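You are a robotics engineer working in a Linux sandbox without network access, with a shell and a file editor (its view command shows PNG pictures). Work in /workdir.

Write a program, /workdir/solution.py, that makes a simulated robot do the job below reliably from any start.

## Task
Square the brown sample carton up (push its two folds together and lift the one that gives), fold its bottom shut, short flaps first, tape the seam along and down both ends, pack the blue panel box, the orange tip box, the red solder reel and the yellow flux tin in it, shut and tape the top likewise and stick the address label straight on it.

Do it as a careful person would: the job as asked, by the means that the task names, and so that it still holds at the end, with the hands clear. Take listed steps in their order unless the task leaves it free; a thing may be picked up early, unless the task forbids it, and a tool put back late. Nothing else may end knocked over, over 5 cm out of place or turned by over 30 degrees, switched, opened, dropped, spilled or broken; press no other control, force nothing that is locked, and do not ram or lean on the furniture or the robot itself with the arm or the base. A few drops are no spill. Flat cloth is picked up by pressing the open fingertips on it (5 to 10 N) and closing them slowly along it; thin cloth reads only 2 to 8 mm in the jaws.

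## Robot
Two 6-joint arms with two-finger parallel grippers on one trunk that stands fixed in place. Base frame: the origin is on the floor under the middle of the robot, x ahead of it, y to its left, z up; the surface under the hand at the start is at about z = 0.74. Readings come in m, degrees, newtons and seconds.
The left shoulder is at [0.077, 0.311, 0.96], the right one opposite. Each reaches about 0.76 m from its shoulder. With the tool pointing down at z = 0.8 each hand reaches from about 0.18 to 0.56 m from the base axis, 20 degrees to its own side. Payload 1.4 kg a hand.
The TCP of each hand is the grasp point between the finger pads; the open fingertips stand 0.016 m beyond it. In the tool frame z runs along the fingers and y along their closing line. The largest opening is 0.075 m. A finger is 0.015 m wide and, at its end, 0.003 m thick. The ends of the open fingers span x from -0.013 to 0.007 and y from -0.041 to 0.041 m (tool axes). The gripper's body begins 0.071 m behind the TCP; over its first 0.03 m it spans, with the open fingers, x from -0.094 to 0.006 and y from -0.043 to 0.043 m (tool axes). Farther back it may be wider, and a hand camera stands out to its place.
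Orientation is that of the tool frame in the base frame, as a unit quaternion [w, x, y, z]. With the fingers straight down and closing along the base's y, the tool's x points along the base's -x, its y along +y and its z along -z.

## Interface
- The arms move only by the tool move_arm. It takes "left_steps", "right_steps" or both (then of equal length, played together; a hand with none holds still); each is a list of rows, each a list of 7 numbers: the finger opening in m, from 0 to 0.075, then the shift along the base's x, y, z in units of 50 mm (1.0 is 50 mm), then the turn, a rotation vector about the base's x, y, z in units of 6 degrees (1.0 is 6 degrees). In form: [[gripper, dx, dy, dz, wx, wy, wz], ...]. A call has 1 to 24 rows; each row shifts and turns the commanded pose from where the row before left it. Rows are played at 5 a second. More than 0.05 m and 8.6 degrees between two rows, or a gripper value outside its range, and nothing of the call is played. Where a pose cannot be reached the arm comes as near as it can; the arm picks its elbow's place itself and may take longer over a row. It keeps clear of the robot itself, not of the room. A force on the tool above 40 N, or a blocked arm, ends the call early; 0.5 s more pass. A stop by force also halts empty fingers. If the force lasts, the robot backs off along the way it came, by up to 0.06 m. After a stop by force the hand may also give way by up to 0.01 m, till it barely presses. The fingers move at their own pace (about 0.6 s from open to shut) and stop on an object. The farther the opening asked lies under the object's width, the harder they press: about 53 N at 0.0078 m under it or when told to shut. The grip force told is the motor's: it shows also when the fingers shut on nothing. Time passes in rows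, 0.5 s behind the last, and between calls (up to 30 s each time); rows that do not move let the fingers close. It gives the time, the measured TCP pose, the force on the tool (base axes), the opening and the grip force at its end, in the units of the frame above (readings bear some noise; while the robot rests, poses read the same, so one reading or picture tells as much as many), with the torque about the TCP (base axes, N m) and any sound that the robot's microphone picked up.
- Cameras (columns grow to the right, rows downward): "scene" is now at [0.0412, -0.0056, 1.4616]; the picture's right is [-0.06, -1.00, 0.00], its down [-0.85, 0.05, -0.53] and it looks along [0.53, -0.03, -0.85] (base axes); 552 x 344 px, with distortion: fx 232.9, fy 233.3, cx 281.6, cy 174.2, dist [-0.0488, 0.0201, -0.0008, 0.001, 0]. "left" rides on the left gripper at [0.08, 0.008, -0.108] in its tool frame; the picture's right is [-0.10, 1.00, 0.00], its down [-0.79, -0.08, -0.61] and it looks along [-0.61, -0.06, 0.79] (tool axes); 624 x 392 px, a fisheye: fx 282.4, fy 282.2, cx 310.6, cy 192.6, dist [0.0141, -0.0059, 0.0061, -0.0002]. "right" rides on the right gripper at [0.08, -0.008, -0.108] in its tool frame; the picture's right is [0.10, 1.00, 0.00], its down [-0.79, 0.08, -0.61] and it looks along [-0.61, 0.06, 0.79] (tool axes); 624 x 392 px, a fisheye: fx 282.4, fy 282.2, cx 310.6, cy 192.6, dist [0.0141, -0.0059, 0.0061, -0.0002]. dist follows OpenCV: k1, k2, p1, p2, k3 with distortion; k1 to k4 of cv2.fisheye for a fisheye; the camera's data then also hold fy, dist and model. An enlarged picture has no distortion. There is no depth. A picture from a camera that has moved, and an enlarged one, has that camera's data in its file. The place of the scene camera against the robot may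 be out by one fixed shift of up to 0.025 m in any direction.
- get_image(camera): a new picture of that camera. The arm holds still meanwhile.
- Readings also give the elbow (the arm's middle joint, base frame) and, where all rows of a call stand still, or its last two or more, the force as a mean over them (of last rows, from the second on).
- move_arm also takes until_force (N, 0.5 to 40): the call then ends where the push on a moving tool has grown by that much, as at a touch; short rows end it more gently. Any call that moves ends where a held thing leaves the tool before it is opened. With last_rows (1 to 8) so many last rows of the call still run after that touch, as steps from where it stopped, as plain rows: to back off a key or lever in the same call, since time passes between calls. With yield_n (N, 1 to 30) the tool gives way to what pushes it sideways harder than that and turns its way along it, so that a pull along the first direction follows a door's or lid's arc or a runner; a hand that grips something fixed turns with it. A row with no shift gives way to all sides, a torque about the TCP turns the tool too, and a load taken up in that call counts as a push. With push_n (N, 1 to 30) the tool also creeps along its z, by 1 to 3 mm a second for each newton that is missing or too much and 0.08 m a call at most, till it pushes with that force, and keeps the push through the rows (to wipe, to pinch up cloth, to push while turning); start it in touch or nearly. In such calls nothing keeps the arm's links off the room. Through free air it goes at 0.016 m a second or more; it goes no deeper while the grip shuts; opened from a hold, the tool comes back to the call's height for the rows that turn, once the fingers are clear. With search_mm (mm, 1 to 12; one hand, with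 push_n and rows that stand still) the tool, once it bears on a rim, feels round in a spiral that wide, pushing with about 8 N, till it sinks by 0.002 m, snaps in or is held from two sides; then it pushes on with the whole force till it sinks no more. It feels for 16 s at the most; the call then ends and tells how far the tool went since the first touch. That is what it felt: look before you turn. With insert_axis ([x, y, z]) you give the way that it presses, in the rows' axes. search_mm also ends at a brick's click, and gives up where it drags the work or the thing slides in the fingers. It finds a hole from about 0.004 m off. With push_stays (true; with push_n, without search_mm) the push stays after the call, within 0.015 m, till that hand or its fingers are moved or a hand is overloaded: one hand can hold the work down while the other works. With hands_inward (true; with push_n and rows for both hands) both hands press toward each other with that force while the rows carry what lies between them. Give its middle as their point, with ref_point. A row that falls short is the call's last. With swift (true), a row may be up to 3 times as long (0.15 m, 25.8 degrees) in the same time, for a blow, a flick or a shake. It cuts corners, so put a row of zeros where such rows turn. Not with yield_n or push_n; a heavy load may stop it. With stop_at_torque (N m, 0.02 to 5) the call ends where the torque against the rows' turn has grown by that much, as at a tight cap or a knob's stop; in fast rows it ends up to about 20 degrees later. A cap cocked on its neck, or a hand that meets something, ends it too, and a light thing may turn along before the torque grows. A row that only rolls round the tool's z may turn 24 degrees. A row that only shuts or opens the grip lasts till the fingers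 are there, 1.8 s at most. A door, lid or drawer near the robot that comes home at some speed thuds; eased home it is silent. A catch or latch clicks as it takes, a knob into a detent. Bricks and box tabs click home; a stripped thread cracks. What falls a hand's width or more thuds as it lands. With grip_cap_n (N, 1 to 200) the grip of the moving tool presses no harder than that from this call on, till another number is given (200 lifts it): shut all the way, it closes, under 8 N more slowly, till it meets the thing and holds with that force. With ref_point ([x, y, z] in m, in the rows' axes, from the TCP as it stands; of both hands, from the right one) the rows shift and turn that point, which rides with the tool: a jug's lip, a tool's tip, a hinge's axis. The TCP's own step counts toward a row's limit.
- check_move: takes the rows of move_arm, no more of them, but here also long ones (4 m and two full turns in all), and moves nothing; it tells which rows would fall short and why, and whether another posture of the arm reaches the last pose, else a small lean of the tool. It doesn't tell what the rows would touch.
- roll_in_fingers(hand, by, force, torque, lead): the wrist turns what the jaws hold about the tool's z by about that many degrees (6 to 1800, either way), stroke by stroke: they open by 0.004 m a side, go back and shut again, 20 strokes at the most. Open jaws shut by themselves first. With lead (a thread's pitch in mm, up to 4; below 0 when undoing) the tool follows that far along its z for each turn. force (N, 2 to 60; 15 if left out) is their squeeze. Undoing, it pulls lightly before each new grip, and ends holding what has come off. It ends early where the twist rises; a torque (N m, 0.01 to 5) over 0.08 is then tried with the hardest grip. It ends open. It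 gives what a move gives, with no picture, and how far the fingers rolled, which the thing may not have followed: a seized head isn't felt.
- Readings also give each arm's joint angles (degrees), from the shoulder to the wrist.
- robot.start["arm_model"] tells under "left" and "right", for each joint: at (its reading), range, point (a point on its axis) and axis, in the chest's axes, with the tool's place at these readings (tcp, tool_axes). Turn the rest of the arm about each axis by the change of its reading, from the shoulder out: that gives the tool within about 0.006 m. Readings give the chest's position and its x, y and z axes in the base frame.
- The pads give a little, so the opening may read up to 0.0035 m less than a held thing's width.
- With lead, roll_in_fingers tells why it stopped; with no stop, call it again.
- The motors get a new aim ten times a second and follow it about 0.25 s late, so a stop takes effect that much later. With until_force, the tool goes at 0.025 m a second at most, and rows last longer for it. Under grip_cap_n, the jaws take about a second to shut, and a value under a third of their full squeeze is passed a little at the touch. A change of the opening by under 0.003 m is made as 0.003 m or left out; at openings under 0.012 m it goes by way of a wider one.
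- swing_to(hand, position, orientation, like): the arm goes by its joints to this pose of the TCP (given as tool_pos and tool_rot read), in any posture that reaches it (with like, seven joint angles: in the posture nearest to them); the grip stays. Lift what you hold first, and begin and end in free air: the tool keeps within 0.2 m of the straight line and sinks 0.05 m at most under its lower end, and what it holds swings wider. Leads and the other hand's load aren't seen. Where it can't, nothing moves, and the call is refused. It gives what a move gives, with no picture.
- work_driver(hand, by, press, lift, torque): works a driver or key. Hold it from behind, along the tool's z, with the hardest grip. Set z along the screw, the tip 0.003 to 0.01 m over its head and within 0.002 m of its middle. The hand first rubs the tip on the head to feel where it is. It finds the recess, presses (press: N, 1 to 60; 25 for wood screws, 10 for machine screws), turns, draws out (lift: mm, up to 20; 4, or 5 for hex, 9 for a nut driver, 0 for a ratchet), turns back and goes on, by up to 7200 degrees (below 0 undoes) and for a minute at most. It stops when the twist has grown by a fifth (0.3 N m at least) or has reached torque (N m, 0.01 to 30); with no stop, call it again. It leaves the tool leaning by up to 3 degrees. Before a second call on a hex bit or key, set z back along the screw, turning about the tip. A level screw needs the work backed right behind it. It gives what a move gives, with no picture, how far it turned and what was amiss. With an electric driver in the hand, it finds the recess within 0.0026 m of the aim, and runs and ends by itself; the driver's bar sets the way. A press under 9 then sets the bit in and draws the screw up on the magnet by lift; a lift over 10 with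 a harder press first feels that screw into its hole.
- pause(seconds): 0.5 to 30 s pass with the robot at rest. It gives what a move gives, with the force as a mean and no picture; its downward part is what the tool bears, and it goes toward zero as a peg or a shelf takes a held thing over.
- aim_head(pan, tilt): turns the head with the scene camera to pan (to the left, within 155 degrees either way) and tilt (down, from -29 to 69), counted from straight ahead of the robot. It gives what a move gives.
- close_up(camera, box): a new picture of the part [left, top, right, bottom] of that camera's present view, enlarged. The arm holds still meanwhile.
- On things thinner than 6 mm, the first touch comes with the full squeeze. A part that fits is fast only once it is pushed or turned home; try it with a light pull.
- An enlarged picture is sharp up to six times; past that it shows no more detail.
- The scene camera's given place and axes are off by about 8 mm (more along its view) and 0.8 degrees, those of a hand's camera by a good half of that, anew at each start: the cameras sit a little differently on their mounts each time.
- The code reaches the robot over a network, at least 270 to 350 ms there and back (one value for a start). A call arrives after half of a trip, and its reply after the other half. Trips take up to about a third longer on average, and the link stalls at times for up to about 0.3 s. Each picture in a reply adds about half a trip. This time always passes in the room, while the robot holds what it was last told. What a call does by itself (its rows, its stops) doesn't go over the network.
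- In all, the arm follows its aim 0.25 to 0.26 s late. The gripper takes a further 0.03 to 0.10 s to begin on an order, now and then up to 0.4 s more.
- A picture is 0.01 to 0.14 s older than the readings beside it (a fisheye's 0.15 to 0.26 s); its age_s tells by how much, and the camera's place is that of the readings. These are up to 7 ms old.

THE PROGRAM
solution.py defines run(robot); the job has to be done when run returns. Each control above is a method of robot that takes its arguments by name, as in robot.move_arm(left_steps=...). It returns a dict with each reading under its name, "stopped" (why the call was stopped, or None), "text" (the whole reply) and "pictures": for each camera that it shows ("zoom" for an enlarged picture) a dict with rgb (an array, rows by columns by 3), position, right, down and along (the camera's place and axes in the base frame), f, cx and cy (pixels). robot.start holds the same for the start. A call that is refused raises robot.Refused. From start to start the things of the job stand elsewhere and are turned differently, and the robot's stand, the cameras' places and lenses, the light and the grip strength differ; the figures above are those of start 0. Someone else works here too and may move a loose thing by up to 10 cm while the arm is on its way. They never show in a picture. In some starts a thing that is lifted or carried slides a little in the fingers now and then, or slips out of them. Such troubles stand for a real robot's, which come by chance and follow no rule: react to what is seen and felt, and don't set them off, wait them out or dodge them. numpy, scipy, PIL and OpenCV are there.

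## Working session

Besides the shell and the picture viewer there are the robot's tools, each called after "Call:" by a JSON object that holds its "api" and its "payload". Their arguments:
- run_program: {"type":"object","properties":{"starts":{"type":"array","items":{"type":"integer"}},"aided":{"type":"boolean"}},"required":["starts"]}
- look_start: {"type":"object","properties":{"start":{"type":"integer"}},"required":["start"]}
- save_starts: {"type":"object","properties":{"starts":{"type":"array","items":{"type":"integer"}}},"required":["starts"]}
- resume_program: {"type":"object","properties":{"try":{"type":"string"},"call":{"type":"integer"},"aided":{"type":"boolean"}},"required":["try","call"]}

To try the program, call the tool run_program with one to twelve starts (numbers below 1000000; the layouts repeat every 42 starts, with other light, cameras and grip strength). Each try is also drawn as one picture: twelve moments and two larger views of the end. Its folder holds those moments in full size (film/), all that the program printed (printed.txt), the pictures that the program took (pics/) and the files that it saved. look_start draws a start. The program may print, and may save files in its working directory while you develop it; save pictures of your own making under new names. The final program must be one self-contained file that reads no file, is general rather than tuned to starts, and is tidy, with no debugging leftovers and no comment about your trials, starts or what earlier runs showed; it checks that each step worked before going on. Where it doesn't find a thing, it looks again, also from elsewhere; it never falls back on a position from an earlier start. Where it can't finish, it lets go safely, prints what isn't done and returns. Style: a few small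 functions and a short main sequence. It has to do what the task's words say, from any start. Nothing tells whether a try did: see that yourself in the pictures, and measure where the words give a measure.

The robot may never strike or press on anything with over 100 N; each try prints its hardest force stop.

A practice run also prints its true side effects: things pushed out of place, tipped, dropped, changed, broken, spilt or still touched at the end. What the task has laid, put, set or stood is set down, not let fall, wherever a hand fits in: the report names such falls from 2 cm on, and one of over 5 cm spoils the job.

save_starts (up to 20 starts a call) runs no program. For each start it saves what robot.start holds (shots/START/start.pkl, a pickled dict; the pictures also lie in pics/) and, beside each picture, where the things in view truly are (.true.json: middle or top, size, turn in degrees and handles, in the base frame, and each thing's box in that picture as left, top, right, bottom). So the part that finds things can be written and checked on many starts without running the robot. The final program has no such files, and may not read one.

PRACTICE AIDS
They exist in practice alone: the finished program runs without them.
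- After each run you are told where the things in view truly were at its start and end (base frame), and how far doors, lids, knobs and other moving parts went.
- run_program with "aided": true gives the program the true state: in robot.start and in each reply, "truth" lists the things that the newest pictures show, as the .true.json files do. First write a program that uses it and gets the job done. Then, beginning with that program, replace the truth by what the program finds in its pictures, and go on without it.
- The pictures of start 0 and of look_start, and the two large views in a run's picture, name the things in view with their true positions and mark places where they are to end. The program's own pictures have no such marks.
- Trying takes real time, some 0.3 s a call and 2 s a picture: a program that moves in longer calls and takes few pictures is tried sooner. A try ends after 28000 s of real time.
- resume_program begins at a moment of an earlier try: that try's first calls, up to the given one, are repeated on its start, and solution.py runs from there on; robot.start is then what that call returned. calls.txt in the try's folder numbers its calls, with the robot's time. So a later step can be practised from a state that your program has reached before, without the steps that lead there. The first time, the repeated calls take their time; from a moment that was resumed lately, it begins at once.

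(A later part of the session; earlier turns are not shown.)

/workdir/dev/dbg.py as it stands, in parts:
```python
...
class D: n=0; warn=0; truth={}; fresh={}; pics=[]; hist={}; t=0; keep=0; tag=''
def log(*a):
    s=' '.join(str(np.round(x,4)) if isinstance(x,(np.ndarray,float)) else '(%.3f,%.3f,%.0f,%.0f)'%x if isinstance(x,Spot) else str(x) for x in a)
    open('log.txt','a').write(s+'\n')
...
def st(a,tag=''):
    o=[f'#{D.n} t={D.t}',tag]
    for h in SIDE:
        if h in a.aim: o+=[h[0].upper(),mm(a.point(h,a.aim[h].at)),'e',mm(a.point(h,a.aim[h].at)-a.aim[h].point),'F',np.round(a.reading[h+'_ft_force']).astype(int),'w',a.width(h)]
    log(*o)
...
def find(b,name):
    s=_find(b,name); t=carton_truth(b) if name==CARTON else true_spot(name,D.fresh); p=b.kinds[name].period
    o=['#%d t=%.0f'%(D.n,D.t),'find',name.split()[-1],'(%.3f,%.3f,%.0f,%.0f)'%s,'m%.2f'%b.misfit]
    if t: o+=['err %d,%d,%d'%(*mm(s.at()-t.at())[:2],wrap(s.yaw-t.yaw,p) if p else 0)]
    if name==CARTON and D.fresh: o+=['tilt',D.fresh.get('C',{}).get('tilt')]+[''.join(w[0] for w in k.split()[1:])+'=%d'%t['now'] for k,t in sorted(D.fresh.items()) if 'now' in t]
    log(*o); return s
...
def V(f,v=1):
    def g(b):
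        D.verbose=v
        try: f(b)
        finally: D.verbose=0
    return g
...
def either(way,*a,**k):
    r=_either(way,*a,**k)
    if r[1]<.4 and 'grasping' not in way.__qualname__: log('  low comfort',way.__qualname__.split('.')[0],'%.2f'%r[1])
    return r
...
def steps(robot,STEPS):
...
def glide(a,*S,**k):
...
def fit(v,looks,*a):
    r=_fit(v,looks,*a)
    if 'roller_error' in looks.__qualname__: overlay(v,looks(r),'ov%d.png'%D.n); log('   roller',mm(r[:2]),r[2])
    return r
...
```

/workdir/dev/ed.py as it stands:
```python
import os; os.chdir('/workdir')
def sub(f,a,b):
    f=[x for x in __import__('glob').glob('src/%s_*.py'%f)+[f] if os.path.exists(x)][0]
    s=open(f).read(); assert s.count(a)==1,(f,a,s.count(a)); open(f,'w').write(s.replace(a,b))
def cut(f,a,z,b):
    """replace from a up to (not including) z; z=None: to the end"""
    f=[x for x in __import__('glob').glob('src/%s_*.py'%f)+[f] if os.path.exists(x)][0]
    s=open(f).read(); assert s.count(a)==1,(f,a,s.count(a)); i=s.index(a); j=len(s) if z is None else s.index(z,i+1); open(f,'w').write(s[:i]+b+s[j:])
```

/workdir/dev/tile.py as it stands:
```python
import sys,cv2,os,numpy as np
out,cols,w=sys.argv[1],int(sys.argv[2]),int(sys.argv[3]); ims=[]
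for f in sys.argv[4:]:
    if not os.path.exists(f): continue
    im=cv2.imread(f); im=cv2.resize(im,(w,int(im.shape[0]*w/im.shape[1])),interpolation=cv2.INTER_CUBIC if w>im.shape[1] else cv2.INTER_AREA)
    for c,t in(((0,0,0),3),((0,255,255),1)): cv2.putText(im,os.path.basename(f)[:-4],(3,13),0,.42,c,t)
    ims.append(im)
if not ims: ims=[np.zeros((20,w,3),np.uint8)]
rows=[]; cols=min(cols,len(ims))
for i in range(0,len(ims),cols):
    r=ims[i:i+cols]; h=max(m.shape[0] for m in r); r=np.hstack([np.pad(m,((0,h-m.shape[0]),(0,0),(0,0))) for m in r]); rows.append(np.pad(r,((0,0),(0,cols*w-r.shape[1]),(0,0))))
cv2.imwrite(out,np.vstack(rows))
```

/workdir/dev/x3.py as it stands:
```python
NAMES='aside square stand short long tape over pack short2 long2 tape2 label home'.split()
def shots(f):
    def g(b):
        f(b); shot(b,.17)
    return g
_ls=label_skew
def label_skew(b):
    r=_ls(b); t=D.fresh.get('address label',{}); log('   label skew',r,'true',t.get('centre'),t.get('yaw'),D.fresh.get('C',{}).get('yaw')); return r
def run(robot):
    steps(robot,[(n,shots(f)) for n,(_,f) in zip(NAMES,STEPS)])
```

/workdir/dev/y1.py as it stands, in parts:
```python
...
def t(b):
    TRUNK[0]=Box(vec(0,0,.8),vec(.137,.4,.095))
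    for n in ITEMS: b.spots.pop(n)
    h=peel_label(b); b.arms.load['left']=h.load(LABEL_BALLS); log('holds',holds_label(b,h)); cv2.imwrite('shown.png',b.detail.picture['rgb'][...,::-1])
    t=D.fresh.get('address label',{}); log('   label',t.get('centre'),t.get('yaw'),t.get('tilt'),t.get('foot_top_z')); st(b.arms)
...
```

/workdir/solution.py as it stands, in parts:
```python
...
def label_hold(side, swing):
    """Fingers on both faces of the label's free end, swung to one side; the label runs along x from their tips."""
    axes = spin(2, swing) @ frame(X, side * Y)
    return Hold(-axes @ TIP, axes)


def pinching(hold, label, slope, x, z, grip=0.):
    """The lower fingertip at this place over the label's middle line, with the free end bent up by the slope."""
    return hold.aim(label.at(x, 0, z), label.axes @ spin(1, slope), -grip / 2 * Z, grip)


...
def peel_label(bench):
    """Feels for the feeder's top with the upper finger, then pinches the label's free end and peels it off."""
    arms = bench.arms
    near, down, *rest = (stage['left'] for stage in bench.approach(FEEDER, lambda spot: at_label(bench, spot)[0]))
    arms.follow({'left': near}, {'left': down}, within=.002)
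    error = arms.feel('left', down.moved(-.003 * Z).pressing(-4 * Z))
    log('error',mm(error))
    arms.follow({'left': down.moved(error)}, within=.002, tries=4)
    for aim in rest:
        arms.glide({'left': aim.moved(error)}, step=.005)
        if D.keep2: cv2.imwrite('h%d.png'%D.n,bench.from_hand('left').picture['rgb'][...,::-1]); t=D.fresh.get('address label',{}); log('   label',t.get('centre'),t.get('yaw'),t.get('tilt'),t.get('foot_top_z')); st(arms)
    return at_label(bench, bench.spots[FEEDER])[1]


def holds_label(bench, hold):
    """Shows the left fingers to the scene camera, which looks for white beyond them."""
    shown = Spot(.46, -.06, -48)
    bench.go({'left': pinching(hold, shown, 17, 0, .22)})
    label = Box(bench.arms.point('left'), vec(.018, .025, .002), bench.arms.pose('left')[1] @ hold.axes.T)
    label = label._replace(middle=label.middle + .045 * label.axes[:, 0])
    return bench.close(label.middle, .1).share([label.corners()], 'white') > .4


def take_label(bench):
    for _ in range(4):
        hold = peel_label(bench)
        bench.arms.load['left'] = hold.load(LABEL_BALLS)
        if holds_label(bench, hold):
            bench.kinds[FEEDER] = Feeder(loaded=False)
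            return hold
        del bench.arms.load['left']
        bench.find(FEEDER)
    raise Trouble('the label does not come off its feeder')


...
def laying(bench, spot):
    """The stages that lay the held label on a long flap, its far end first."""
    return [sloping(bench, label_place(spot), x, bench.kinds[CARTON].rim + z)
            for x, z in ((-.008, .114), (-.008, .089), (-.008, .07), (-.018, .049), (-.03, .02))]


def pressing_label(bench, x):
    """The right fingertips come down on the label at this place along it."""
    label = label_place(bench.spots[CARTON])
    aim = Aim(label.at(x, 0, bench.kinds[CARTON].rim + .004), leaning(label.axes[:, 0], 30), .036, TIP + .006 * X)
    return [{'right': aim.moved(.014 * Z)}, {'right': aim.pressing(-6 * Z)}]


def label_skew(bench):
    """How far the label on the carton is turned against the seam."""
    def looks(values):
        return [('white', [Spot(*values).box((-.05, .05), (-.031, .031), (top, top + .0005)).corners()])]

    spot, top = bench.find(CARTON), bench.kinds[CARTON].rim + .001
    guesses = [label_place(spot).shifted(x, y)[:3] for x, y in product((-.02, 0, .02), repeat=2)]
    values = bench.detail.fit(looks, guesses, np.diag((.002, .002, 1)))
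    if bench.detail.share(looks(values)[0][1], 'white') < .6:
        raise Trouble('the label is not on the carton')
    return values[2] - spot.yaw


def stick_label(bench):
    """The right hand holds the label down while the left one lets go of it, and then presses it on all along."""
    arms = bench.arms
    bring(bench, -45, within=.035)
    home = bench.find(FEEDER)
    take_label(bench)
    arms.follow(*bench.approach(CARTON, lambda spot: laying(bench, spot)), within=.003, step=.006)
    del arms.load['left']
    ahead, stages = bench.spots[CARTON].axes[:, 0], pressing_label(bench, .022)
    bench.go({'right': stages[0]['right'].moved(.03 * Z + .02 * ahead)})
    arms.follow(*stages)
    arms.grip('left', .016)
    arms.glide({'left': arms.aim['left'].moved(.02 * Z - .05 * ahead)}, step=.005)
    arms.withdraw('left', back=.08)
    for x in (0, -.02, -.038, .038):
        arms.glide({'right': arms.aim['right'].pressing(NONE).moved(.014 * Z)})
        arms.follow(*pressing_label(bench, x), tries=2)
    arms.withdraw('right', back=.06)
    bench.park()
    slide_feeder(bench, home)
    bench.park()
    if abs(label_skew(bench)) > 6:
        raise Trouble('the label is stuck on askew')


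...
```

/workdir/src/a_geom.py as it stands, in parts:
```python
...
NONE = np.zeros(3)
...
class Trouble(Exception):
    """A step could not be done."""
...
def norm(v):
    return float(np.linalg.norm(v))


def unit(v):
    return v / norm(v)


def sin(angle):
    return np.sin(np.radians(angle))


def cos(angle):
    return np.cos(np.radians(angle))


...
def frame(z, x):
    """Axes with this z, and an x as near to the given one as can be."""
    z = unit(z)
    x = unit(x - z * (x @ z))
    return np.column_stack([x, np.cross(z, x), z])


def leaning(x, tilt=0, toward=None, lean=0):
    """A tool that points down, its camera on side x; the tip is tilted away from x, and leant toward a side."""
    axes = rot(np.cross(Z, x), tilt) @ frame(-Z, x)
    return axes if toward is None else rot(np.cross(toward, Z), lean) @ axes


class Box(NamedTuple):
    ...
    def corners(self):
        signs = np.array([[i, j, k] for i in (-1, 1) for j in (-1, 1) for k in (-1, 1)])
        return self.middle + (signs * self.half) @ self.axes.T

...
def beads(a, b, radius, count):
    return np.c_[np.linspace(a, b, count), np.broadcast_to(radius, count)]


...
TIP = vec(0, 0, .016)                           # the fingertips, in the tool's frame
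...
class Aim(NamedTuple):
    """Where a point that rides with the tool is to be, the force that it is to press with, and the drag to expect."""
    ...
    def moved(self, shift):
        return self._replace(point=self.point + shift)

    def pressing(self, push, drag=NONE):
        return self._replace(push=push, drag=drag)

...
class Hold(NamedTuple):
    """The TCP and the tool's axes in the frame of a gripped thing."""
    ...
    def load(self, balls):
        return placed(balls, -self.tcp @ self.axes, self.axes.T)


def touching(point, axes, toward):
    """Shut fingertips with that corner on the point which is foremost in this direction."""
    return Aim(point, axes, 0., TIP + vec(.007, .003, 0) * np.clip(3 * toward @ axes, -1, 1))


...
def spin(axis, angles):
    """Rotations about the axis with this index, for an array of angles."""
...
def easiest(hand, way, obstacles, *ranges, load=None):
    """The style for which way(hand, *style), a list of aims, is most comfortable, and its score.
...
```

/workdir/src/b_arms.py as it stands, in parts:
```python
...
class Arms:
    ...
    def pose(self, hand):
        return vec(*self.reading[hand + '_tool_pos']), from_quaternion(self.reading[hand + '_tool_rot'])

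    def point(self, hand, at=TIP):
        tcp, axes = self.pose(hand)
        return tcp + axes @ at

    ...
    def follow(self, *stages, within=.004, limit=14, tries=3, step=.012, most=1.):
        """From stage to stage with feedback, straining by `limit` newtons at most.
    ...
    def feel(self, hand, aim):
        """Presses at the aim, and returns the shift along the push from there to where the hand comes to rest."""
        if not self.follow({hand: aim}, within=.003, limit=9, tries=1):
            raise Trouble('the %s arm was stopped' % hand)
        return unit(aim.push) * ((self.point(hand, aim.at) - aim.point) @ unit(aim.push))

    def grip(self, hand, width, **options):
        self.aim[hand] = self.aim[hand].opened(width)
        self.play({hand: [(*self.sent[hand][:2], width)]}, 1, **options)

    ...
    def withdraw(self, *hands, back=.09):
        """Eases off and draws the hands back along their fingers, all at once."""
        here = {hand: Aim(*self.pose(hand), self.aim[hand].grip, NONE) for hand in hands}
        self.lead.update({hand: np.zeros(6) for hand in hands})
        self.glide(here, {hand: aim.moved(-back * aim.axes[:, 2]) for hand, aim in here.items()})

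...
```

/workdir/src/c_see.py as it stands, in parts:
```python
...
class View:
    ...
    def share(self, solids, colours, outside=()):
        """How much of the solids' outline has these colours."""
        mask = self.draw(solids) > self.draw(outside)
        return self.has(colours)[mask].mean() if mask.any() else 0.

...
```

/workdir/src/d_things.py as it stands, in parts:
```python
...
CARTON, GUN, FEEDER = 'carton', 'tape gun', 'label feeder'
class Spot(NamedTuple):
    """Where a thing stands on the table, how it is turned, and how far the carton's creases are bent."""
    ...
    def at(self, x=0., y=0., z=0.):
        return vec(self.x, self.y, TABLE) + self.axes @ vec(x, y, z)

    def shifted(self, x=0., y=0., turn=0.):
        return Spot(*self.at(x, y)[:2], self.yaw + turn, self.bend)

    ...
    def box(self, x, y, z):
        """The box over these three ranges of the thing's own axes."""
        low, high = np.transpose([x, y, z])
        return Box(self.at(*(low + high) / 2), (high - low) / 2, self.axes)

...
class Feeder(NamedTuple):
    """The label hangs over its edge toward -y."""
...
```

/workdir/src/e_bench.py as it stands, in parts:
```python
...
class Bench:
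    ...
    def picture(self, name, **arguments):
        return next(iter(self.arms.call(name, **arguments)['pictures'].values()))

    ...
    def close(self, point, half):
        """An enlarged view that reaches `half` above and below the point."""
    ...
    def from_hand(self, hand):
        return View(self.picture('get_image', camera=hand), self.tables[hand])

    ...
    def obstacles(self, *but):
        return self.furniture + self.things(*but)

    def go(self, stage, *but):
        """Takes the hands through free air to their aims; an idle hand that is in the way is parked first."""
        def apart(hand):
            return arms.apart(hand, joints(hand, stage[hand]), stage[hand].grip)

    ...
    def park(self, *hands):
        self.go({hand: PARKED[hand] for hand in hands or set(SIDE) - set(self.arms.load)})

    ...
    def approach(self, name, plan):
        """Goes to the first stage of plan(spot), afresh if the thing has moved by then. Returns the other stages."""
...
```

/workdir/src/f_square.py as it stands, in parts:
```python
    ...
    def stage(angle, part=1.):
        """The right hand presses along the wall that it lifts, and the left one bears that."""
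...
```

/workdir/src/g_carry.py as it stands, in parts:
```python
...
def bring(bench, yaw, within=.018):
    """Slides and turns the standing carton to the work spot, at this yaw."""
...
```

```bash
cd /workdir; cat > src/l_label.py <<'E'


# ---------------------------------------------------------------- the address label

LABEL_BALLS = beads((.025, 0, 0), (.07, 0, 0), .03, 3)
LABEL_END, LABEL_BEND = -.083, .035             # its free end on the feeder, and how far from there it bends
FEEDER_GYRATION = .046                          # how far from its middle the feeder drags on the table


def label_hold(side, swing):
    """Fingers on both faces of the label's free end, swung to one side; the label runs along x from their tips."""
    axes = spin(2, swing) @ frame(X, side * Y)
    return Hold(-axes @ TIP, axes)


def pinching(hold, label, slope, x, z, grip=0.):
    """The lower fingertip at this place over the label's middle line, with the free end bent up by the slope."""
    return {'left': hold.aim(label.at(x, 0, z), label.axes @ spin(1, slope), -grip / 2 * Z, grip)}


def scooping(bench, feeder):
    """The left hand's stages that scoop the label's free end up and peel it off, their score, and the hold."""
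    def way(hand, slope, side, swing):
        deep = .075 * cos(slope) - .003 - .007 * abs(sin(swing))
        start = -.014 + deep * cos(slope) / sin(slope)
        bend = LABEL_BEND - .018 * cos(slope)
        return [pinching(label_hold(side, swing), feeder.shifted(0, LABEL_END, 90), slope, x, Feeder.size[2] + z, grip)[hand]
                for x, z, grip in ((start - .01, .05, .075), (-.016, .006, .075), (start, -deep, .075),
                                   (start + .018, -.5 * deep, .055), (bend - .006, .002, .03), (bend - .003, .012, .012),
                                   (bend, .018 * sin(slope), 0), (bend, .04, 0), (bend + .02, .12, 0))]

    style, score = easiest('left', way, bench.obstacles(FEEDER), (55, 62, 69), (-1, 1), (0, -14, 14, -28, 28))
    return [{'left': aim} for aim in way('left', *style)], score, label_hold(*style[1:])


def nudge_feeder(bench, goal):
    """A fingertip pushes the feeder at the place that brings it nearest to the goal."""
    def pushed(turn, off, length):
        part = length / (FEEDER_GYRATION ** 2 + off ** 2)
        return bench.spots[FEEDER].shifted(turn=turn).shifted(part * FEEDER_GYRATION ** 2, 0, -turn - np.degrees(part * off))

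    def miss(spot):
        return norm(np.r_[spot.at() - goal.at(), .03 * np.radians(spot.yaw - goal.yaw)])

    def plan(spot):
        def way(hand, lean, side):
            face = spot.shifted(turn=turn)
            along, across, _ = face.axes.T
            axes = leaning(side * across, 0, along, lean)
            aim = touching(face.at(-.056, off, .055), axes, along)
            return [aim.moved(.06 * Z - .012 * along), aim.moved(-.012 * along),
                    aim.moved(length * along).pressing(NONE, 6 * along)]
        sides = [-np.sign(off)] if turn == 90 else (1, -1)       # the fingers' straight edges toward the label
        return either(way, bench.obstacles(FEEDER), (25, 12, 0), sides, hands=['left'])[0]

    pushes = product((0, 90, 180, 270), (-.048, -.02, 0, .02, .048), (.01, .02, .03, .045))
    turn, off, length = min((push for push in pushes if push[0] != 90 or abs(push[1]) > .04),
                            key=lambda push: miss(pushed(*push)))
    near, push = bench.approach(FEEDER, plan)
    bench.arms.follow(near, within=.003)
    bench.arms.follow(push, within=.006, limit=20, tries=4, step=.006)
    bench.arms.withdraw('left')
    bench.spots[FEEDER] = pushed(turn, off, length)
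    bench.park()
    bench.find(FEEDER)


def peel_label(bench):
    """Feels for the feeder's top with the upper finger, then pinches the label's free end and peels it off."""
    arms = bench.arms
    near, down, *rest = (stage['left'] for stage in bench.approach(FEEDER, lambda spot: scooping(bench, spot)[0]))
    arms.follow({'left': near}, {'left': down}, within=.002)
    error = arms.feel('left', down.moved(-.003 * Z).pressing(-4 * Z))
    arms.follow({'left': down.moved(error)}, within=.002, tries=4)
    for aim in rest:
        arms.glide({'left': aim.moved(error)}, step=.005)


def holds_label(bench, hold):
    """Shows the left fingers to the scene camera, which looks for white beyond them."""
    shown = Spot(.4, -.03, -48)
    bench.go(pinching(hold, shown, 17, 0, .21))
    label = shown.box((.015, .07), (-.03, .03), (.17, .2))
    return bench.close(label.middle, .1).share([label.corners()], 'white', [bench.furniture[1].corners()]) > .2


def take_label(bench):
    """Takes the label off its feeder, which is first pushed out if it stands too near the trunk."""
    goal = bench.spots[FEEDER]._replace(x=bench.spots[FEEDER].x + .07)
    for _ in range(6):
        if scooping(bench, bench.spots[FEEDER])[1] < .5:
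            nudge_feeder(bench, goal)
    for _ in range(4):
        hold = scooping(bench, bench.spots[FEEDER])[2]
        peel_label(bench)
        bench.arms.load['left'] = hold.load(LABEL_BALLS)
        if holds_label(bench, hold):
            bench.kinds[FEEDER] = Feeder(loaded=False)
            return hold
        del bench.arms.load['left']
        bench.find(FEEDER)
    raise Trouble('the label does not come off its feeder')


def label_place(spot):
    return spot.shifted(0, -.036)


def laying(bench, hold, spot):
    """The stages that lay the held label on a long flap, its far end first."""
    return [pinching(hold, label_place(spot), 45, x, bench.kinds[CARTON].rim + z)
            for x, z in ((-.008, .114), (-.008, .089), (-.008, .07), (-.018, .049), (-.03, .02))]


def pressing_label(bench, x):
    """The right fingertips come down on the label at this place along it."""
    label = label_place(bench.spots[CARTON])
    aim = Aim(label.at(x, 0, bench.kinds[CARTON].rim + .004), leaning(label.axes[:, 0], 30), .036, TIP + .006 * X)
    return [{'right': aim.moved(.014 * Z)}, {'right': aim.pressing(-6 * Z)}]


def label_skew(bench):
    """How far the label on the carton is turned against the seam."""
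    def looks(values):
        return [('white', [Spot(*values).box((-.05, .05), (-.031, .031), (top, top + .0005)).corners()])]

    spot, top = bench.find(CARTON), bench.kinds[CARTON].rim + .001
    guesses = [label_place(spot).shifted(x, y)[:3] for x, y in product((-.02, 0, .02), repeat=2)]
    values = bench.detail.fit(looks, guesses, np.diag((.002, .002, 1)))
    if bench.detail.share(looks(values)[0][1], 'white') < .6:
        raise Trouble('the label is not on the carton')
    return values[2] - spot.yaw


def stick_label(bench):
    """The right hand holds the label down while the left one lets go of it, and then presses it on all along."""
    arms = bench.arms
    bring(bench, -45, within=.035)
    home = bench.find(FEEDER)
    hold = take_label(bench)
    arms.follow(*bench.approach(CARTON, lambda spot: laying(bench, hold, spot)), within=.003, step=.006)
    del arms.load['left']
    ahead, stages = bench.spots[CARTON].axes[:, 0], pressing_label(bench, .022)
    bench.go({'right': stages[0]['right'].moved(.03 * Z + .02 * ahead)})
    arms.follow(*stages)
    arms.grip('left', .016)
    arms.glide({'left': arms.aim['left'].moved(.02 * Z - .05 * ahead)}, step=.005)
    arms.withdraw('left', back=.08)
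    for x in (0, -.02, -.038, .038):
        arms.glide({'right': arms.aim['right'].pressing(NONE).moved(.014 * Z)})
        arms.follow(*pressing_label(bench, x), tries=2)
    arms.withdraw('right', back=.06)
    bench.park()
    for _ in range(4):
        if bench.spots[FEEDER].apart(home) > .035:
            nudge_feeder(bench, home)
    if abs(label_skew(bench)) > 6:
        raise Trouble('the label is stuck on askew')
E
cat >> dev/dbg.py <<'E'
_sc=scooping
def scooping(b,f):
    r=_sc(b,f); a=r[0][2]['left'].axes; log('   scoop %.2f'%r[1],'slope %.0f'%np.degrees(np.arccos(abs(a[2,1]))),np.round(r[2].axes[:,(0,2)].T,1)[:,:2].ravel()); return r
_hl=holds_label
def holds_label(b,h):
    r=_hl(b,h); t=D.fresh.get('address label',{}); log('   holds label',r,t.get('centre'),t.get('yaw'),t.get('tilt')); return r
E
dev/res "110_start0:tape2 110_start6:tape2 110_start7:tape2 110_start8:tape2" dev/x3.py
```

```text
runs/110_start0 tape2 call 920
runs/110_start6 tape2 call 868
runs/110_start7 tape2 call 882
runs/110_start8 tape2 call 962
20:49:21
```

Call:
{"api": "resume_program", "payload": {"try": "110_start8", "call": 962, "aided": true}}

```text
start 8: the program ran to its end; ended at 2086 s after 118 calls; force stops 0; side effects: none; picture: runs/113_start8/film.png
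truly, at the start (base frame, m): blue panel box middle [0.54, 0.332, 0.759], turned -57.0 degrees; brown sample carton inside top [0.267, 0.156, 0.818], turned -106.0 degrees; orange tip box middle [0.258, -0.423, 0.752], turned -114.0 degrees; red solder reel middle [0.389, 0.353, 0.756], turned -101.0 degrees; yellow flux tin middle [0.466, -0.479, 0.755], turned 55.0 degrees; address label middle [0.235, 0.345, 0.815], turned -88.0 degrees; brown sample carton left wall middle [0.317, 0.178, 0.748], turned to 2.0 degrees (shut 90.0, open 0.0); red tape gun middle [0.319, -0.256, 0.769], turned 10.0 degrees; label feeder middle [0.268, 0.346, 0.777], turned -88.0 degrees; brown sample carton left bottom flap middle [0.237, 0.201, 0.748], turned to 0.0 degrees (shut 90.0, open 0.0); brown sample carton left top flap middle [0.396, 0.156, 0.748], turned to 0.0 degrees (shut 90.0, open 0.0); brown sample carton front bottom flap middle [0.224, 0.168, 0.742], turned to 0.0 degrees (shut 90.0, open 0.0); brown sample carton front top flap middle [0.39, 0.121, 0.742], turned to 0.0 degrees (shut 90.0, open 0.0); brown sample carton back wall middle [0.266, 0.0, 0.751], turned to 178.0 degrees (shut 90.0, open 0.0); brown sample carton back bottom flap middle [0.183, 0.024, 0.751], turned to 0.0 degrees (shut 90.0, open 0.0); brown sample carton back top flap middle [0.349, -0.023, 0.751], turned to 0.0 degrees (shut 90.0, open 0.0)
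truly, at the end (base frame, m): brown sample carton middle [0.435, 0.043, 0.79], turned -45.0 degrees; blue panel box middle [0.388, 0.012, 0.765], turned 127.0 degrees; brown sample carton inside top [0.381, -0.011, 0.748], turned -45.0 degrees; orange tip box middle [0.458, -0.005, 0.759], turned 135.0 degrees; red solder reel middle [0.357, 0.083, 0.763], turned 28.0 degrees; yellow flux tin middle [0.447, -0.049, 0.762], turned 30.0 degrees; address label middle [0.239, 0.343, 0.815], turned -87.0 degrees; label feeder middle [0.272, 0.345, 0.777], turned -87.0 degrees; red tape gun middle [0.385, -0.366, 0.769], turned 64.0 degrees; brown sample carton left wall middle [0.302, 0.068, 0.79], turned to 89.9 degrees (shut 90.0, open 0.0); brown sample carton left top flap middle [0.329, 0.041, 0.834], turned to 89.7 degrees (shut 90.0, open 0.0); brown sample carton left bottom flap middle [0.329, 0.041, 0.746], turned to 89.7 degrees (shut 90.0, open 0.0); brown sample carton front top flap middle [0.408, 0.016, 0.838], turned to 89.8 degrees (shut 90.0, open 0.0); brown sample carton back top flap middle [0.354, -0.039, 0.838], turned to 89.7 degrees (shut 90.0, open 0.0); brown sample carton front bottom flap middle [0.408, 0.016, 0.742], turned to 89.9 degrees (shut 90.0, open 0.0); brown sample carton back wall middle [0.327, -0.066, 0.79], turned to 90.1 degrees (shut 90.0, open 0.0)
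truly, parts that move: brown sample carton left wall turns from 90 (shut) to 0 (open) degrees: 2 at the start, 2 to 135 on the way, 89.9 at the end; brown sample carton left bottom flap turns from 90 (shut) to 0 (open) degrees: 0 at the start, 0 to 140.8 on the way, 89.7 at the end; brown sample carton left top flap turns from 90 (shut) to 0 (open) degrees: 0 at the start, -73.6 to 127.3 on the way, 89.7 at the end; brown sample carton front bottom flap turns from 90 (shut) to 0 (open) degrees: 0 at the start, 0 to 90.3 on the way, 89.9 at the end; brown sample carton front top flap turns from 90 (shut) to 0 (open) degrees: 0 at the start, -0.6 to 90.2 on the way, 89.8 at the end; brown sample carton back wall turns from 90 (shut) to 0 (open) degrees: 178 at the start, 45 to 178 on the way, 90.1 at the end; brown sample carton back bottom flap turns from 90 (shut) to 0 (open) degrees: 0 at the start, -1.7 to 90.3 on the way, 89.9 at the end; brown sample carton back top flap turns from 90 (shut) to 0 (open) degrees: 0 at the start, -1.1 to 90 on the way, 89.7 at the end
```

```bash
cd /workdir; dev/lg 113 - 80 | cut -c1-120
```

```text
runs/113_start8
#965 t=1860 find carton (0.410,-0.005,-24,95) m0.01 err -1,1,0 tilt 90 bbf=90 btf=89 fbf=90 ftf=89 ltf=89 lw=89 rtf=89
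#973 t=1876 find carton (0.380,-0.011,-44,90) m0.01 err -1,0,0 tilt 90 bbf=89 btf=89 fbf=89 ftf=89 ltf=89 rbf=89 rtf=89
 no match label feeder m0.65
 no match label feeder m503.00
 no match label feeder m2594.00
 no match label feeder m0.62
 no match label feeder m11248.00
#983 t=1888 find feeder (0.263,0.349,-87,0) m0.06 err -5,3,0
 scoop -1.90 slope 69 [-0.2 1. 1. 0.2]
 low comfort nudge_feeder -0.08
 no match label feeder m2.14
 no match label feeder m113.27
 no match label feeder m0.00
 no match label feeder m0.00
#993 t=1902 find feeder (0.263,0.349,-87,0) m0.06 err -5,3,0
#1004 t=1929 find feeder (0.266,0.348,-86,0) m0.06 err -5,3,0
 scoop -1.71 slope 69 [-0.2 1. 1. 0.2]
 low comfort nudge_feeder -0.28
#1006 t=1934 find feeder (0.266,0.348,-86,0) m0.05 err -5,3,0
#1016 t=1955 find feeder (0.266,0.348,-86,0) m0.06 err -5,3,0
 scoop -1.71 slope 69 [-0.2 1. 1. 0.2]
 low comfort nudge_feeder -0.25
#1018 t=1960 find feeder (0.267,0.348,-86,0) m0.06 err -4,3,0
#1028 t=1980 find feeder (0.267,0.348,-86,0) m0.06 err -4,3,0
 scoop -1.71 slope 69 [-0.5 0.9 0.9 0.5]
 low comfort nudge_feeder -0.21
#1030 t=1985 find feeder (0.267,0.348,-86,0) m0.06 err -4,3,0
#1040 t=2006 find feeder (0.267,0.348,-86,0) m0.06 err -5,3,1
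 scoop -1.67 slope 69 [-0.5 0.9 0.9 0.5]
 low comfort nudge_feeder -0.21
#1042 t=2011 find feeder (0.267,0.348,-86,0) m0.06 err -5,3,1
#1052 t=2031 find feeder (0.267,0.348,-86,0) m0.06 err -5,3,0
 scoop -1.69 slope 69 [-0.5 0.9 0.9 0.5]
 low comfort nudge_feeder -0.19
#1054 t=2036 find feeder (0.267,0.348,-86,0) m0.06 err -5,3,0
#1064 t=2057 find feeder (0.268,0.348,-86,0) m0.06 err -4,3,0
 scoop -1.65 slope 69 [-0.5 0.9 0.9 0.5]
 scoop -1.65 slope 69 [-0.5 0.9 0.9 0.5]
 no match label feeder m0.70
 no match label feeder m0.50
 no match label feeder m0.00
 no match label feeder m0.00
#1076 t=2075 find feeder (0.268,0.348,-87,0) m0.06 err -4,3,0
 ! 1079 move_arm ["left hand out of reach: row 2 (row 2: the arm would meet the robot's body; short by 0.011 m and 0.0 d
 ! 1080 move_arm ["left hand out of reach: row 1 (row 1: the arm would meet the robot's body; short by 0.011 m and 0.0 d
 f(b); shot(b,.17)
 hold = take_label(bench)
 peel_label(bench)
 error = arms.feel('left', down.moved(-.003 * Z).pressing(-4 * Z))
<run_path>.Trouble: the left arm was stopped
real 162 sim 2086 calls 1080
```

```bash
cd /workdir; cat > dev/y1.py <<'E'
def t(b):
    b.park(); b.find(FEEDER); g=b.spots[FEEDER]._replace(x=b.spots[FEEDER].x+.07)
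    _w=b.arms.withdraw
    def w(*a,**k):
        cv2.imwrite('h.png',b.from_hand('left').picture['rgb'][...,::-1]); b.close(b.spots[FEEDER].at(z=.07),.15); cv2.imwrite('s.png',b.detail.picture['rgb'][...,::-1]); st(b.arms); log(b.arms.pose('left')[1]); _w(*a,**k)
    b.arms.withdraw=w
    D.joints=1; V(lambda b: nudge_feeder(b,g))(b); del b.arms.withdraw
def run(robot):
    steps(robot,[('tape2',0),('t',t)])
E
dev/res "110_start8:tape2" dev/y1.py
```

```text
runs/110_start8 tape2 call 962
21:18:54
```

Call:
{"api": "resume_program", "payload": {"try": "110_start8", "call": 962}}

```text
start 8: the program ran to its end; ended at 1897 s after 26 calls; force stops 0; side effects: none; picture: runs/114_start8/film.png
truly, at the start (base frame, m): blue panel box middle [0.54, 0.332, 0.759], turned -57.0 degrees; brown sample carton inside top [0.267, 0.156, 0.818], turned -106.0 degrees; orange tip box middle [0.258, -0.423, 0.752], turned -114.0 degrees; red solder reel middle [0.389, 0.353, 0.756], turned -101.0 degrees; yellow flux tin middle [0.466, -0.479, 0.755], turned 55.0 degrees; address label middle [0.235, 0.345, 0.815], turned -88.0 degrees; brown sample carton left wall middle [0.317, 0.178, 0.748], turned to 2.0 degrees (shut 90.0, open 0.0); red tape gun middle [0.319, -0.256, 0.769], turned 10.0 degrees; label feeder middle [0.268, 0.346, 0.777], turned -88.0 degrees; brown sample carton left bottom flap middle [0.237, 0.201, 0.748], turned to 0.0 degrees (shut 90.0, open 0.0); brown sample carton left top flap middle [0.396, 0.156, 0.748], turned to 0.0 degrees (shut 90.0, open 0.0); brown sample carton front bottom flap middle [0.224, 0.168, 0.742], turned to 0.0 degrees (shut 90.0, open 0.0); brown sample carton front top flap middle [0.39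, 0.121, 0.742], turned to 0.0 degrees (shut 90.0, open 0.0); brown sample carton back wall middle [0.266, 0.0, 0.751], turned to 178.0 degrees (shut 90.0, open 0.0); brown sample carton back bottom flap middle [0.183, 0.024, 0.751], turned to 0.0 degrees (shut 90.0, open 0.0); brown sample carton back top flap middle [0.349, -0.023, 0.751], turned to 0.0 degrees (shut 90.0, open 0.0)
truly, at the end (base frame, m): brown sample carton middle [0.442, 0.065, 0.79], turned -24.0 degrees; address label middle [0.239, 0.342, 0.815], turned -86.0 degrees; label feeder middle [0.272, 0.345, 0.777], turned -86.0 degrees; red tape gun middle [0.385, -0.366, 0.769], turned 64.0 degrees; brown sample carton back wall middle [0.38, -0.076, 0.79], turned to 90.1 degrees (shut 90.0, open 0.0); brown sample carton back top flap middle [0.395, -0.041, 0.838], turned to 89.7 degrees (shut 90.0, open 0.0); brown sample carton left top flap middle [0.344, 0.024, 0.834], turned to 89.7 degrees (shut 90.0, open 0.0); brown sample carton left wall middle [0.309, 0.04, 0.79], turned to 89.9 degrees (shut 90.0, open 0.0); brown sample carton front top flap middle [0.427, 0.03, 0.838], turned to 89.9 degrees (shut 90.0, open 0.0)
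truly, parts that move: brown sample carton left wall turns from 90 (shut) to 0 (open) degrees: 2 at the start, 2 to 89.9 on the way, 89.9 at the end; brown sample carton left bottom flap turns from 90 (shut) to 0 (open) degrees: 0 at the start, 0 to 0 on the way, 0 at the end; brown sample carton left top flap turns from 90 (shut) to 0 (open) degrees: 0 at the start, 0 to 89.7 on the way, 89.7 at the end; brown sample carton front bottom flap turns from 90 (shut) to 0 (open) degrees: 0 at the start, 0 to 0 on the way, 0 at the end; brown sample carton front top flap turns from 90 (shut) to 0 (open) degrees: 0 at the start, 0 to 89.9 on the way, 89.9 at the end; brown sample carton back wall turns from 90 (shut) to 0 (open) degrees: 178 at the start, 90.1 to 178 on the way, 90.1 at the end; brown sample carton back bottom flap turns from 90 (shut) to 0 (open) degrees: 0 at the start, 0 to 0 on the way, 0 at the end; brown sample carton back top flap turns from 90 (shut) to 0 (open) degrees: 0 at the start, 0 to 89.7 on the way, 89.7 at the end
```

```bash
cd /workdir; dev/lg 114 - 80 | cut -c1-170;  python3 dev/tile.py view/t.png 2 520 runs/114*/[hs].png
```

```text
runs/114_start8
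#965 t=1854 find feeder (0.263,0.349,-87,0) m0.06
 low comfort nudge_feeder -0.08
 no match label feeder m2.09
 no match label feeder m115.24
 no match label feeder m0.00
 no match label feeder m0.00
#975 t=1868 find feeder (0.263,0.349,-87,0) m0.06
#977 L [-1 -5 7] [0 0 1] w0 q [19 -15 159 36 90 -69] [20 -17 158 38 90 -66] lead [0. 0. 0. 0. 0. 0.]
#978 L [-1 -1 1] [0 -2 1] w0 q [19 -15 159 36 90 -69] [19 -15 159 36 90 -68] lead [-1.4 1.7 0.6 -1.9 0.2 -1.7]
#979 L [-46 -5 2] [-16 -6 14] w0 q [13 -1 148 33 90 -75] [13 -2 149 42 86 -72] lead [-1.6 1.6 0.8 -2.3 0.2 -1.8]
#980 L [-44 -5 2] [-18 -7 20] w0 q [13 -1 148 33 90 -75] [13 -2 148 42 86 -73] lead [-1.5 2. 0.4 -7.2 2.3 -2.7]
#981 L [-44 -5 2] [-14 -6 20] w0 q [13 -1 148 33 90 -75] [13 -2 148 42 86 -72] lead [-1.2 1.7 0.3 -8.9 3.1 -2.6]
#982 L [-44 -5 2] [-16 -7 18] w0 q [13 -1 148 33 90 -75] [13 -2 149 42 86 -73] lead [-1.1 1.5 0.2 -9.7 3.4 -2.7]
#984 t=1885.7 L [211 296 797] e [-44 -5 2] F [-16 -7 18] R [251 -395 986] e [1 5 -4] F [0 0 0] 
[[-0.0752 0.9845 -0.1584]
 [0.997 0.0714 -0.0298]
 [-0.0181 -0.1601 -0.9869]]
#985 L [-4 -5 5] [-1 -1 0] w0 q [12 -11 133 67 86 -74] [13 -12 132 68 86 -72] lead [0. 0. 0. 0. 0. 0.]
#988 t=1896 find feeder (0.267,0.348,-85,0) m0.06
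== t call 988 t=1896
real 32 sim 1896 calls 988
```

View /workdir/view/t.png

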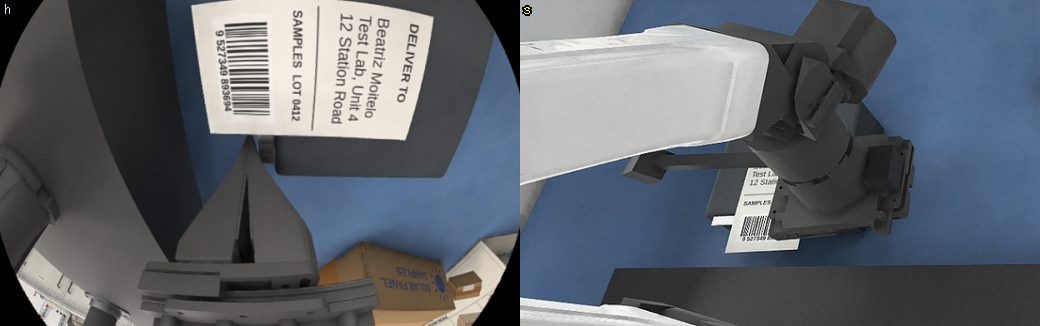

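```bash
cd /workdir; python3 - <<'E'
exec(open('/workdir/dev/ed.py').read())
sub('l','''            aim = touching(face.at(-.056, off, .055), axes, along)
            return [aim.moved(.06 * Z - .012 * along), aim.moved(-.012 * along),
                    aim.moved(length * along).pressing(NONE, 6 * along)]
''','''            aim = touching(face.at(-.06, off, .05), axes, along)
            return [aim.moved(.06 * Z - .014 * along), aim.moved(-.014 * along), aim.pressing(4 * along),
                    aim.moved(length * along + .012 * Z).pressing((14 - 40 * abs(off)) * along)]
''')
sub('l','''    near, push = bench.approach(FEEDER, plan)
    bench.arms.follow(near, within=.003)
    bench.arms.follow(push, within=.006, limit=20, tries=4, step=.006)
''','''    near, touch, push = bench.approach(FEEDER, plan)
    bench.arms.follow(near, within=.003)
    bench.arms.glide({'left': push['left'].moved(bench.arms.feel('left', touch['left']))}, step=.006)
''')
sub('l','''    bring(bench, -45, within=.035)
''','''    bring(bench, -45, within=.035)
    bench.park()
''')
E
cat > dev/y1.py <<'E'
def t(b):
    b.park(); h=b.find(FEEDER); g=h._replace(x=h.x+.07)
    for i in range(4): V(lambda b: nudge_feeder(b,g))(b); scooping(b,b.spots[FEEDER])
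    for i in range(2): V(lambda b: nudge_feeder(b,h))(b)
def run(robot):
    steps(robot,[('tape2',0),('t',t)])
E
dev/res "110_start8:tape2" dev/y1.py
```

```text
runs/110_start8 tape2 call 962
21:20:48
```

Call:
{"api": "resume_program", "payload": {"try": "110_start8", "call": 962}}

```text
start 8: the program ran to its end; ended at 2005 s after 77 calls; force stops 0; side effects: none; picture: runs/115_start8/film.png
truly, at the start (base frame, m): blue panel box middle [0.54, 0.332, 0.759], turned -57.0 degrees; brown sample carton inside top [0.267, 0.156, 0.818], turned -106.0 degrees; orange tip box middle [0.258, -0.423, 0.752], turned -114.0 degrees; red solder reel middle [0.389, 0.353, 0.756], turned -101.0 degrees; yellow flux tin middle [0.466, -0.479, 0.755], turned 55.0 degrees; address label middle [0.235, 0.345, 0.815], turned -88.0 degrees; brown sample carton left wall middle [0.317, 0.178, 0.748], turned to 2.0 degrees (shut 90.0, open 0.0); red tape gun middle [0.319, -0.256, 0.769], turned 10.0 degrees; label feeder middle [0.268, 0.346, 0.777], turned -88.0 degrees; brown sample carton left bottom flap middle [0.237, 0.201, 0.748], turned to 0.0 degrees (shut 90.0, open 0.0); brown sample carton left top flap middle [0.396, 0.156, 0.748], turned to 0.0 degrees (shut 90.0, open 0.0); brown sample carton front bottom flap middle [0.224, 0.168, 0.742], turned to 0.0 degrees (shut 90.0, open 0.0); brown sample carton front top flap middle [0.39, 0.121, 0.742], turned to 0.0 degrees (shut 90.0, open 0.0); brown sample carton back wall middle [0.266, 0.0, 0.751], turned to 178.0 degrees (shut 90.0, open 0.0); brown sample carton back bottom flap middle [0.183, 0.024, 0.751], turned to 0.0 degrees (shut 90.0, open 0.0); brown sample carton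 back top flap middle [0.349, -0.023, 0.751], turned to 0.0 degrees (shut 90.0, open 0.0)
truly, at the end (base frame, m): brown sample carton middle [0.442, 0.065, 0.79], turned -24.0 degrees; address label middle [0.247, 0.343, 0.815], turned -85.0 degrees; label feeder middle [0.28, 0.346, 0.777], turned -85.0 degrees; red tape gun middle [0.385, -0.366, 0.769], turned 64.0 degrees; brown sample carton back wall middle [0.38, -0.076, 0.79], turned to 90.1 degrees (shut 90.0, open 0.0); brown sample carton back top flap middle [0.395, -0.041, 0.838], turned to 89.7 degrees (shut 90.0, open 0.0); brown sample carton left top flap middle [0.344, 0.024, 0.834], turned to 89.7 degrees (shut 90.0, open 0.0); brown sample carton left wall middle [0.309, 0.04, 0.79], turned to 89.9 degrees (shut 90.0, open 0.0); brown sample carton front top flap middle [0.427, 0.03, 0.838], turned to 89.9 degrees (shut 90.0, open 0.0)
truly, parts that move: brown sample carton left wall turns from 90 (shut) to 0 (open) degrees: 2 at the start, 2 to 89.9 on the way, 89.9 at the end; brown sample carton left bottom flap turns from 90 (shut) to 0 (open) degrees: 0 at the start, 0 to 0 on the way, 0 at the end; brown sample carton left top flap turns from 90 (shut) to 0 (open) degrees: 0 at the start, 0 to 89.7 on the way, 89.7 at the end; brown sample carton front bottom flap turns from 90 (shut) to 0 (open) degrees: 0 at the start, 0 to 0 on the way, 0 at the end; brown sample carton front top flap turns from 90 (shut) to 0 (open) degrees: 0 at the start, 0 to 89.9 on the way, 89.9 at the end; brown sample carton back wall turns from 90 (shut) to 0 (open) degrees: 178 at the start, 90.1 to 178 on the way, 90.1 at the end; brown sample carton back bottom flap turns from 90 (shut) to 0 (open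) degrees: 0 at the start, 0 to 0 on the way, 0 at the end; brown sample carton back top flap turns from 90 (shut) to 0 (open) degrees: 0 at the start, 0 to 89.7 on the way, 89.7 at the end
```

```bash
cd /workdir; dev/lg 115 - 80 | grep -v 'no match' | cut -c1-170
```

```text
runs/115_start8
#965 t=1854 find feeder (0.263,0.349,-87,0) m0.06
 low comfort nudge_feeder -0.32
#975 t=1869 find feeder (0.263,0.349,-87,0) m0.06
#977 L [0 -5 7] [0 0 1] w0
#978 L [0 -1 1] [0 -1 1] w0
#979 L [4 -3 2] [-4 -4 4] w0
#980 L [93 -13 31] [-1 -1 0] w0
#981 L [-1 -4 5] [0 0 -1] w0
#984 t=1892 find feeder (0.325,0.338,-51,0) m0.06
 scoop 0.91 slope 69 [0. 1. 1. 0.]
 low comfort nudge_feeder -0.18
#986 t=1897 find feeder (0.325,0.338,-51,0) m0.02
#987 L [-1 -4 8] [0 2 0] w0
#988 L [0 -2 3] [0 0 0] w0
#989 L [0 -2 3] [-1 0 1] w0
#990 L [5 3 5] [-7 -2 5] w0
#991 L [5 46 1] [-8 3 -6] w0
#992 L [-2 -5 8] [-3 1 -2] w0
#995 t=1918 find feeder (0.349,0.377,-80,0) m0.08
 scoop 0.94 slope 62 [0. -1. 1. 0.]
#997 t=1921 find feeder (0.349,0.377,-80,0) m0.07
#998 L [0 -5 10] [3 2 -1] w0
#999 L [-1 -3 2] [-2 0 1] w0
#1000 L [1 0 1] [-2 -2 0] w0
#1001 L [-2 -14 1] [1 3 -1] w0
#1002 L [7 -9 -5] [0 13 -3] w0
#1003 L [-2 -6 5] [0 0 -1] w0
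#1006 t=1937 find feeder (0.359,0.341,-84,0) m0.07
 scoop 0.94 slope 62 [-0.2 -1. 1. -0.2]
#1008 t=1942 find feeder (0.359,0.341,-84,0) m0.07
#1009 L [-1 -5 11] [0 0 1] w0
#1010 L [0 -3 3] [1 -1 2] w0
#1011 L [-1 -2 -1] [-5 -1 0] w0
#1012 L [-1 0 -3] [10 0 -2] w0
#1013 L [-12 0 -2] [11 0 -2] w0
#1014 L [-3 -5 7] [-1 1 -1] w0
#1017 t=1961 find feeder (0.330,0.339,-82,0) m0.06
 scoop 0.91 slope 69 [-0.2 -1. 1. -0.2]
#1019 t=1965 find feeder (0.330,0.339,-82,0) m0.06
#1020 L [-1 -7 12] [0 0 1] w0
#1021 L [-1 -3 1] [-3 -1 1] w0
#1022 L [-1 0 0] [-2 0 0] w0
#1023 L [-1 -1 -2] [1 -1 1] w0
#1024 L [-9 -1 -2] [12 1 -4] w0
#1025 L [0 -7 9] [1 0 1] w0
#1028 t=1985 find feeder (0.280,0.333,-80,0) m0.06
#1030 t=1988 find feeder (0.281,0.332,-81,0) m0.04
#1031 L [1 -9 12] [1 0 0] w0
#1032 L [1 -2 3] [0 -1 0] w0
#1033 L [-2 0 0] [0 -1 0] w0
#1034 L [-4 3 2] [1 -6 1] w0
#1035 L [-4 -2 2] [2 -12 0] w0
#1036 L [-1 -6 10] [-2 1 -1] w0
#1039 t=2005 find feeder (0.275,0.350,-84,0) m0.06
== t call 1039 t=2005
real 106 sim 2005 calls 1039
```

```bash
cd /workdir; python3 - <<'E'
exec(open('/workdir/dev/ed.py').read())
sub('l','''            return [aim.moved(.06 * Z - .014 * along), aim.moved(-.014 * along), aim.pressing(4 * along),
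                    aim.moved(length * along + .012 * Z).pressing((14 - 40 * abs(off)) * along)]
''','''            return [aim.moved(.06 * Z - .014 * along), aim.moved(-.014 * along), aim.pressing(4 * along)]
''')
sub('l','''    near, touch, push = bench.approach(FEEDER, plan)
    bench.arms.follow(near, within=.003)
    bench.arms.glide({'left': push['left'].moved(bench.arms.feel('left', touch['left']))}, step=.006)
''','''    near, touch = bench.approach(FEEDER, plan)
    bench.arms.follow(near, within=.003)
    bench.arms.shove('left', touch['left'], length)
''')
sub('l','(.01, .02, .03, .045))','(.01, .02, .03))')
sub('b','''    def grip(self, hand''','''    def shove(self, hand, aim, length):
        """Pushes on from the aim, harder while nothing gives, till the hand has gone that far."""
        aim, along = aim.moved(self.feel(hand, aim)), unit(aim.push)
        push, gone = aim.push, 0.
        while gone < length - .004 and norm(push) < 19 and self.glide({hand: aim.moved((gone + .008) * along).pressing(push)}):
            before, gone = gone, (self.point(hand, aim.at) - aim.point) @ along
            push = push + 1.5 * along * (gone - before < .004)

    def grip(self, hand''')
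E
cat > dev/y1.py <<'E'
_nf=nudge_feeder
def nudge_feeder(b,g): V(lambda b:_nf(b,g))(b)
E
dev/res "110_start0:tape2 110_start6:tape2 110_start7:tape2 110_start8:tape2" dev/x3.py dev/y1.py
```

```text
runs/110_start0 tape2 call 920
runs/110_start6 tape2 call 868
runs/110_start7 tape2 call 882
runs/110_start8 tape2 call 962
21:24:06
```

Call:
{"api": "resume_program", "payload": {"try": "110_start8", "call": 962, "aided": true}}

```text
start 8: the program ran to its end; ended at 2054 s after 113 calls; force stops 0; side effects: none; picture: runs/116_start8/film.png
truly, at the start (base frame, m): blue panel box middle [0.54, 0.332, 0.759], turned -57.0 degrees; brown sample carton inside top [0.267, 0.156, 0.818], turned -106.0 degrees; orange tip box middle [0.258, -0.423, 0.752], turned -114.0 degrees; red solder reel middle [0.389, 0.353, 0.756], turned -101.0 degrees; yellow flux tin middle [0.466, -0.479, 0.755], turned 55.0 degrees; address label middle [0.235, 0.345, 0.815], turned -88.0 degrees; brown sample carton left wall middle [0.317, 0.178, 0.748], turned to 2.0 degrees (shut 90.0, open 0.0); red tape gun middle [0.319, -0.256, 0.769], turned 10.0 degrees; label feeder middle [0.268, 0.346, 0.777], turned -88.0 degrees; brown sample carton left bottom flap middle [0.237, 0.201, 0.748], turned to 0.0 degrees (shut 90.0, open 0.0); brown sample carton left top flap middle [0.396, 0.156, 0.748], turned to 0.0 degrees (shut 90.0, open 0.0); brown sample carton front bottom flap middle [0.224, 0.168, 0.742], turned to 0.0 degrees (shut 90.0, open 0.0); brown sample carton front top flap middle [0.39, 0.121, 0.742], turned to 0.0 degrees (shut 90.0, open 0.0); brown sample carton back wall middle [0.266, 0.0, 0.751], turned to 178.0 degrees (shut 90.0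, open 0.0); brown sample carton back bottom flap middle [0.183, 0.024, 0.751], turned to 0.0 degrees (shut 90.0, open 0.0); brown sample carton back top flap middle [0.349, -0.023, 0.751], turned to 0.0 degrees (shut 90.0, open 0.0)
truly, at the end (base frame, m): brown sample carton middle [0.435, 0.043, 0.79], turned -45.0 degrees; address label middle [0.239, 0.342, 0.815], turned -85.0 degrees; label feeder middle [0.272, 0.344, 0.777], turned -85.0 degrees; red tape gun middle [0.385, -0.366, 0.769], turned 64.0 degrees; brown sample carton left wall middle [0.302, 0.068, 0.79], turned to 89.9 degrees (shut 90.0, open 0.0); brown sample carton left top flap middle [0.328, 0.041, 0.834], turned to 89.7 degrees (shut 90.0, open 0.0); brown sample carton front top flap middle [0.408, 0.016, 0.838], turned to 89.8 degrees (shut 90.0, open 0.0); brown sample carton back top flap middle [0.353, -0.038, 0.838], turned to 89.7 degrees (shut 90.0, open 0.0); brown sample carton back wall middle [0.326, -0.065, 0.79], turned to 90.1 degrees (shut 90.0, open 0.0); brown sample carton right top flap middle [0.432, -0.064, 0.834], turned to 89.7 degrees (shut 90.0, open 0.0); brown sample carton right wall middle [0.459, -0.091, 0.79], turned to 89.9 degrees (shut 90.0, open 0.0)
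truly, parts that move: brown sample carton left wall turns from 90 (shut) to 0 (open) degrees: 2 at the start, 2 to 89.9 on the way, 89.9 at the end; brown sample carton left bottom flap turns from 90 (shut) to 0 (open) degrees: 0 at the start, 0 to 0 on the way, 0 at the end; brown sample carton left top flap turns from 90 (shut) to 0 (open) degrees: 0 at the start, 0 to 89.7 on the way, 89.7 at the end; brown sample carton front bottom flap turns from 90 (shut) to 0 (open) degrees: 0 at the start, 0 to 0 on the way, 0 at the end; brown sample carton front top flap turns from 90 (shut) to 0 (open) degrees: 0 at the start, 0 to 89.9 on the way, 89.8 at the end; brown sample carton back wall turns from 90 (shut) to 0 (open) degrees: 178 at the start, 90.1 to 178 on the way, 90.1 at the end; brown sample carton back bottom flap turns from 90 (shut) to 0 (open) degrees: 0 at the start, 0 to 0 on the way, 0 at the end; brown sample carton back top flap turns from 90 (shut) to 0 (open) degrees: 0 at the start, 0 to 89.7 on the way, 89.7 at the end
```

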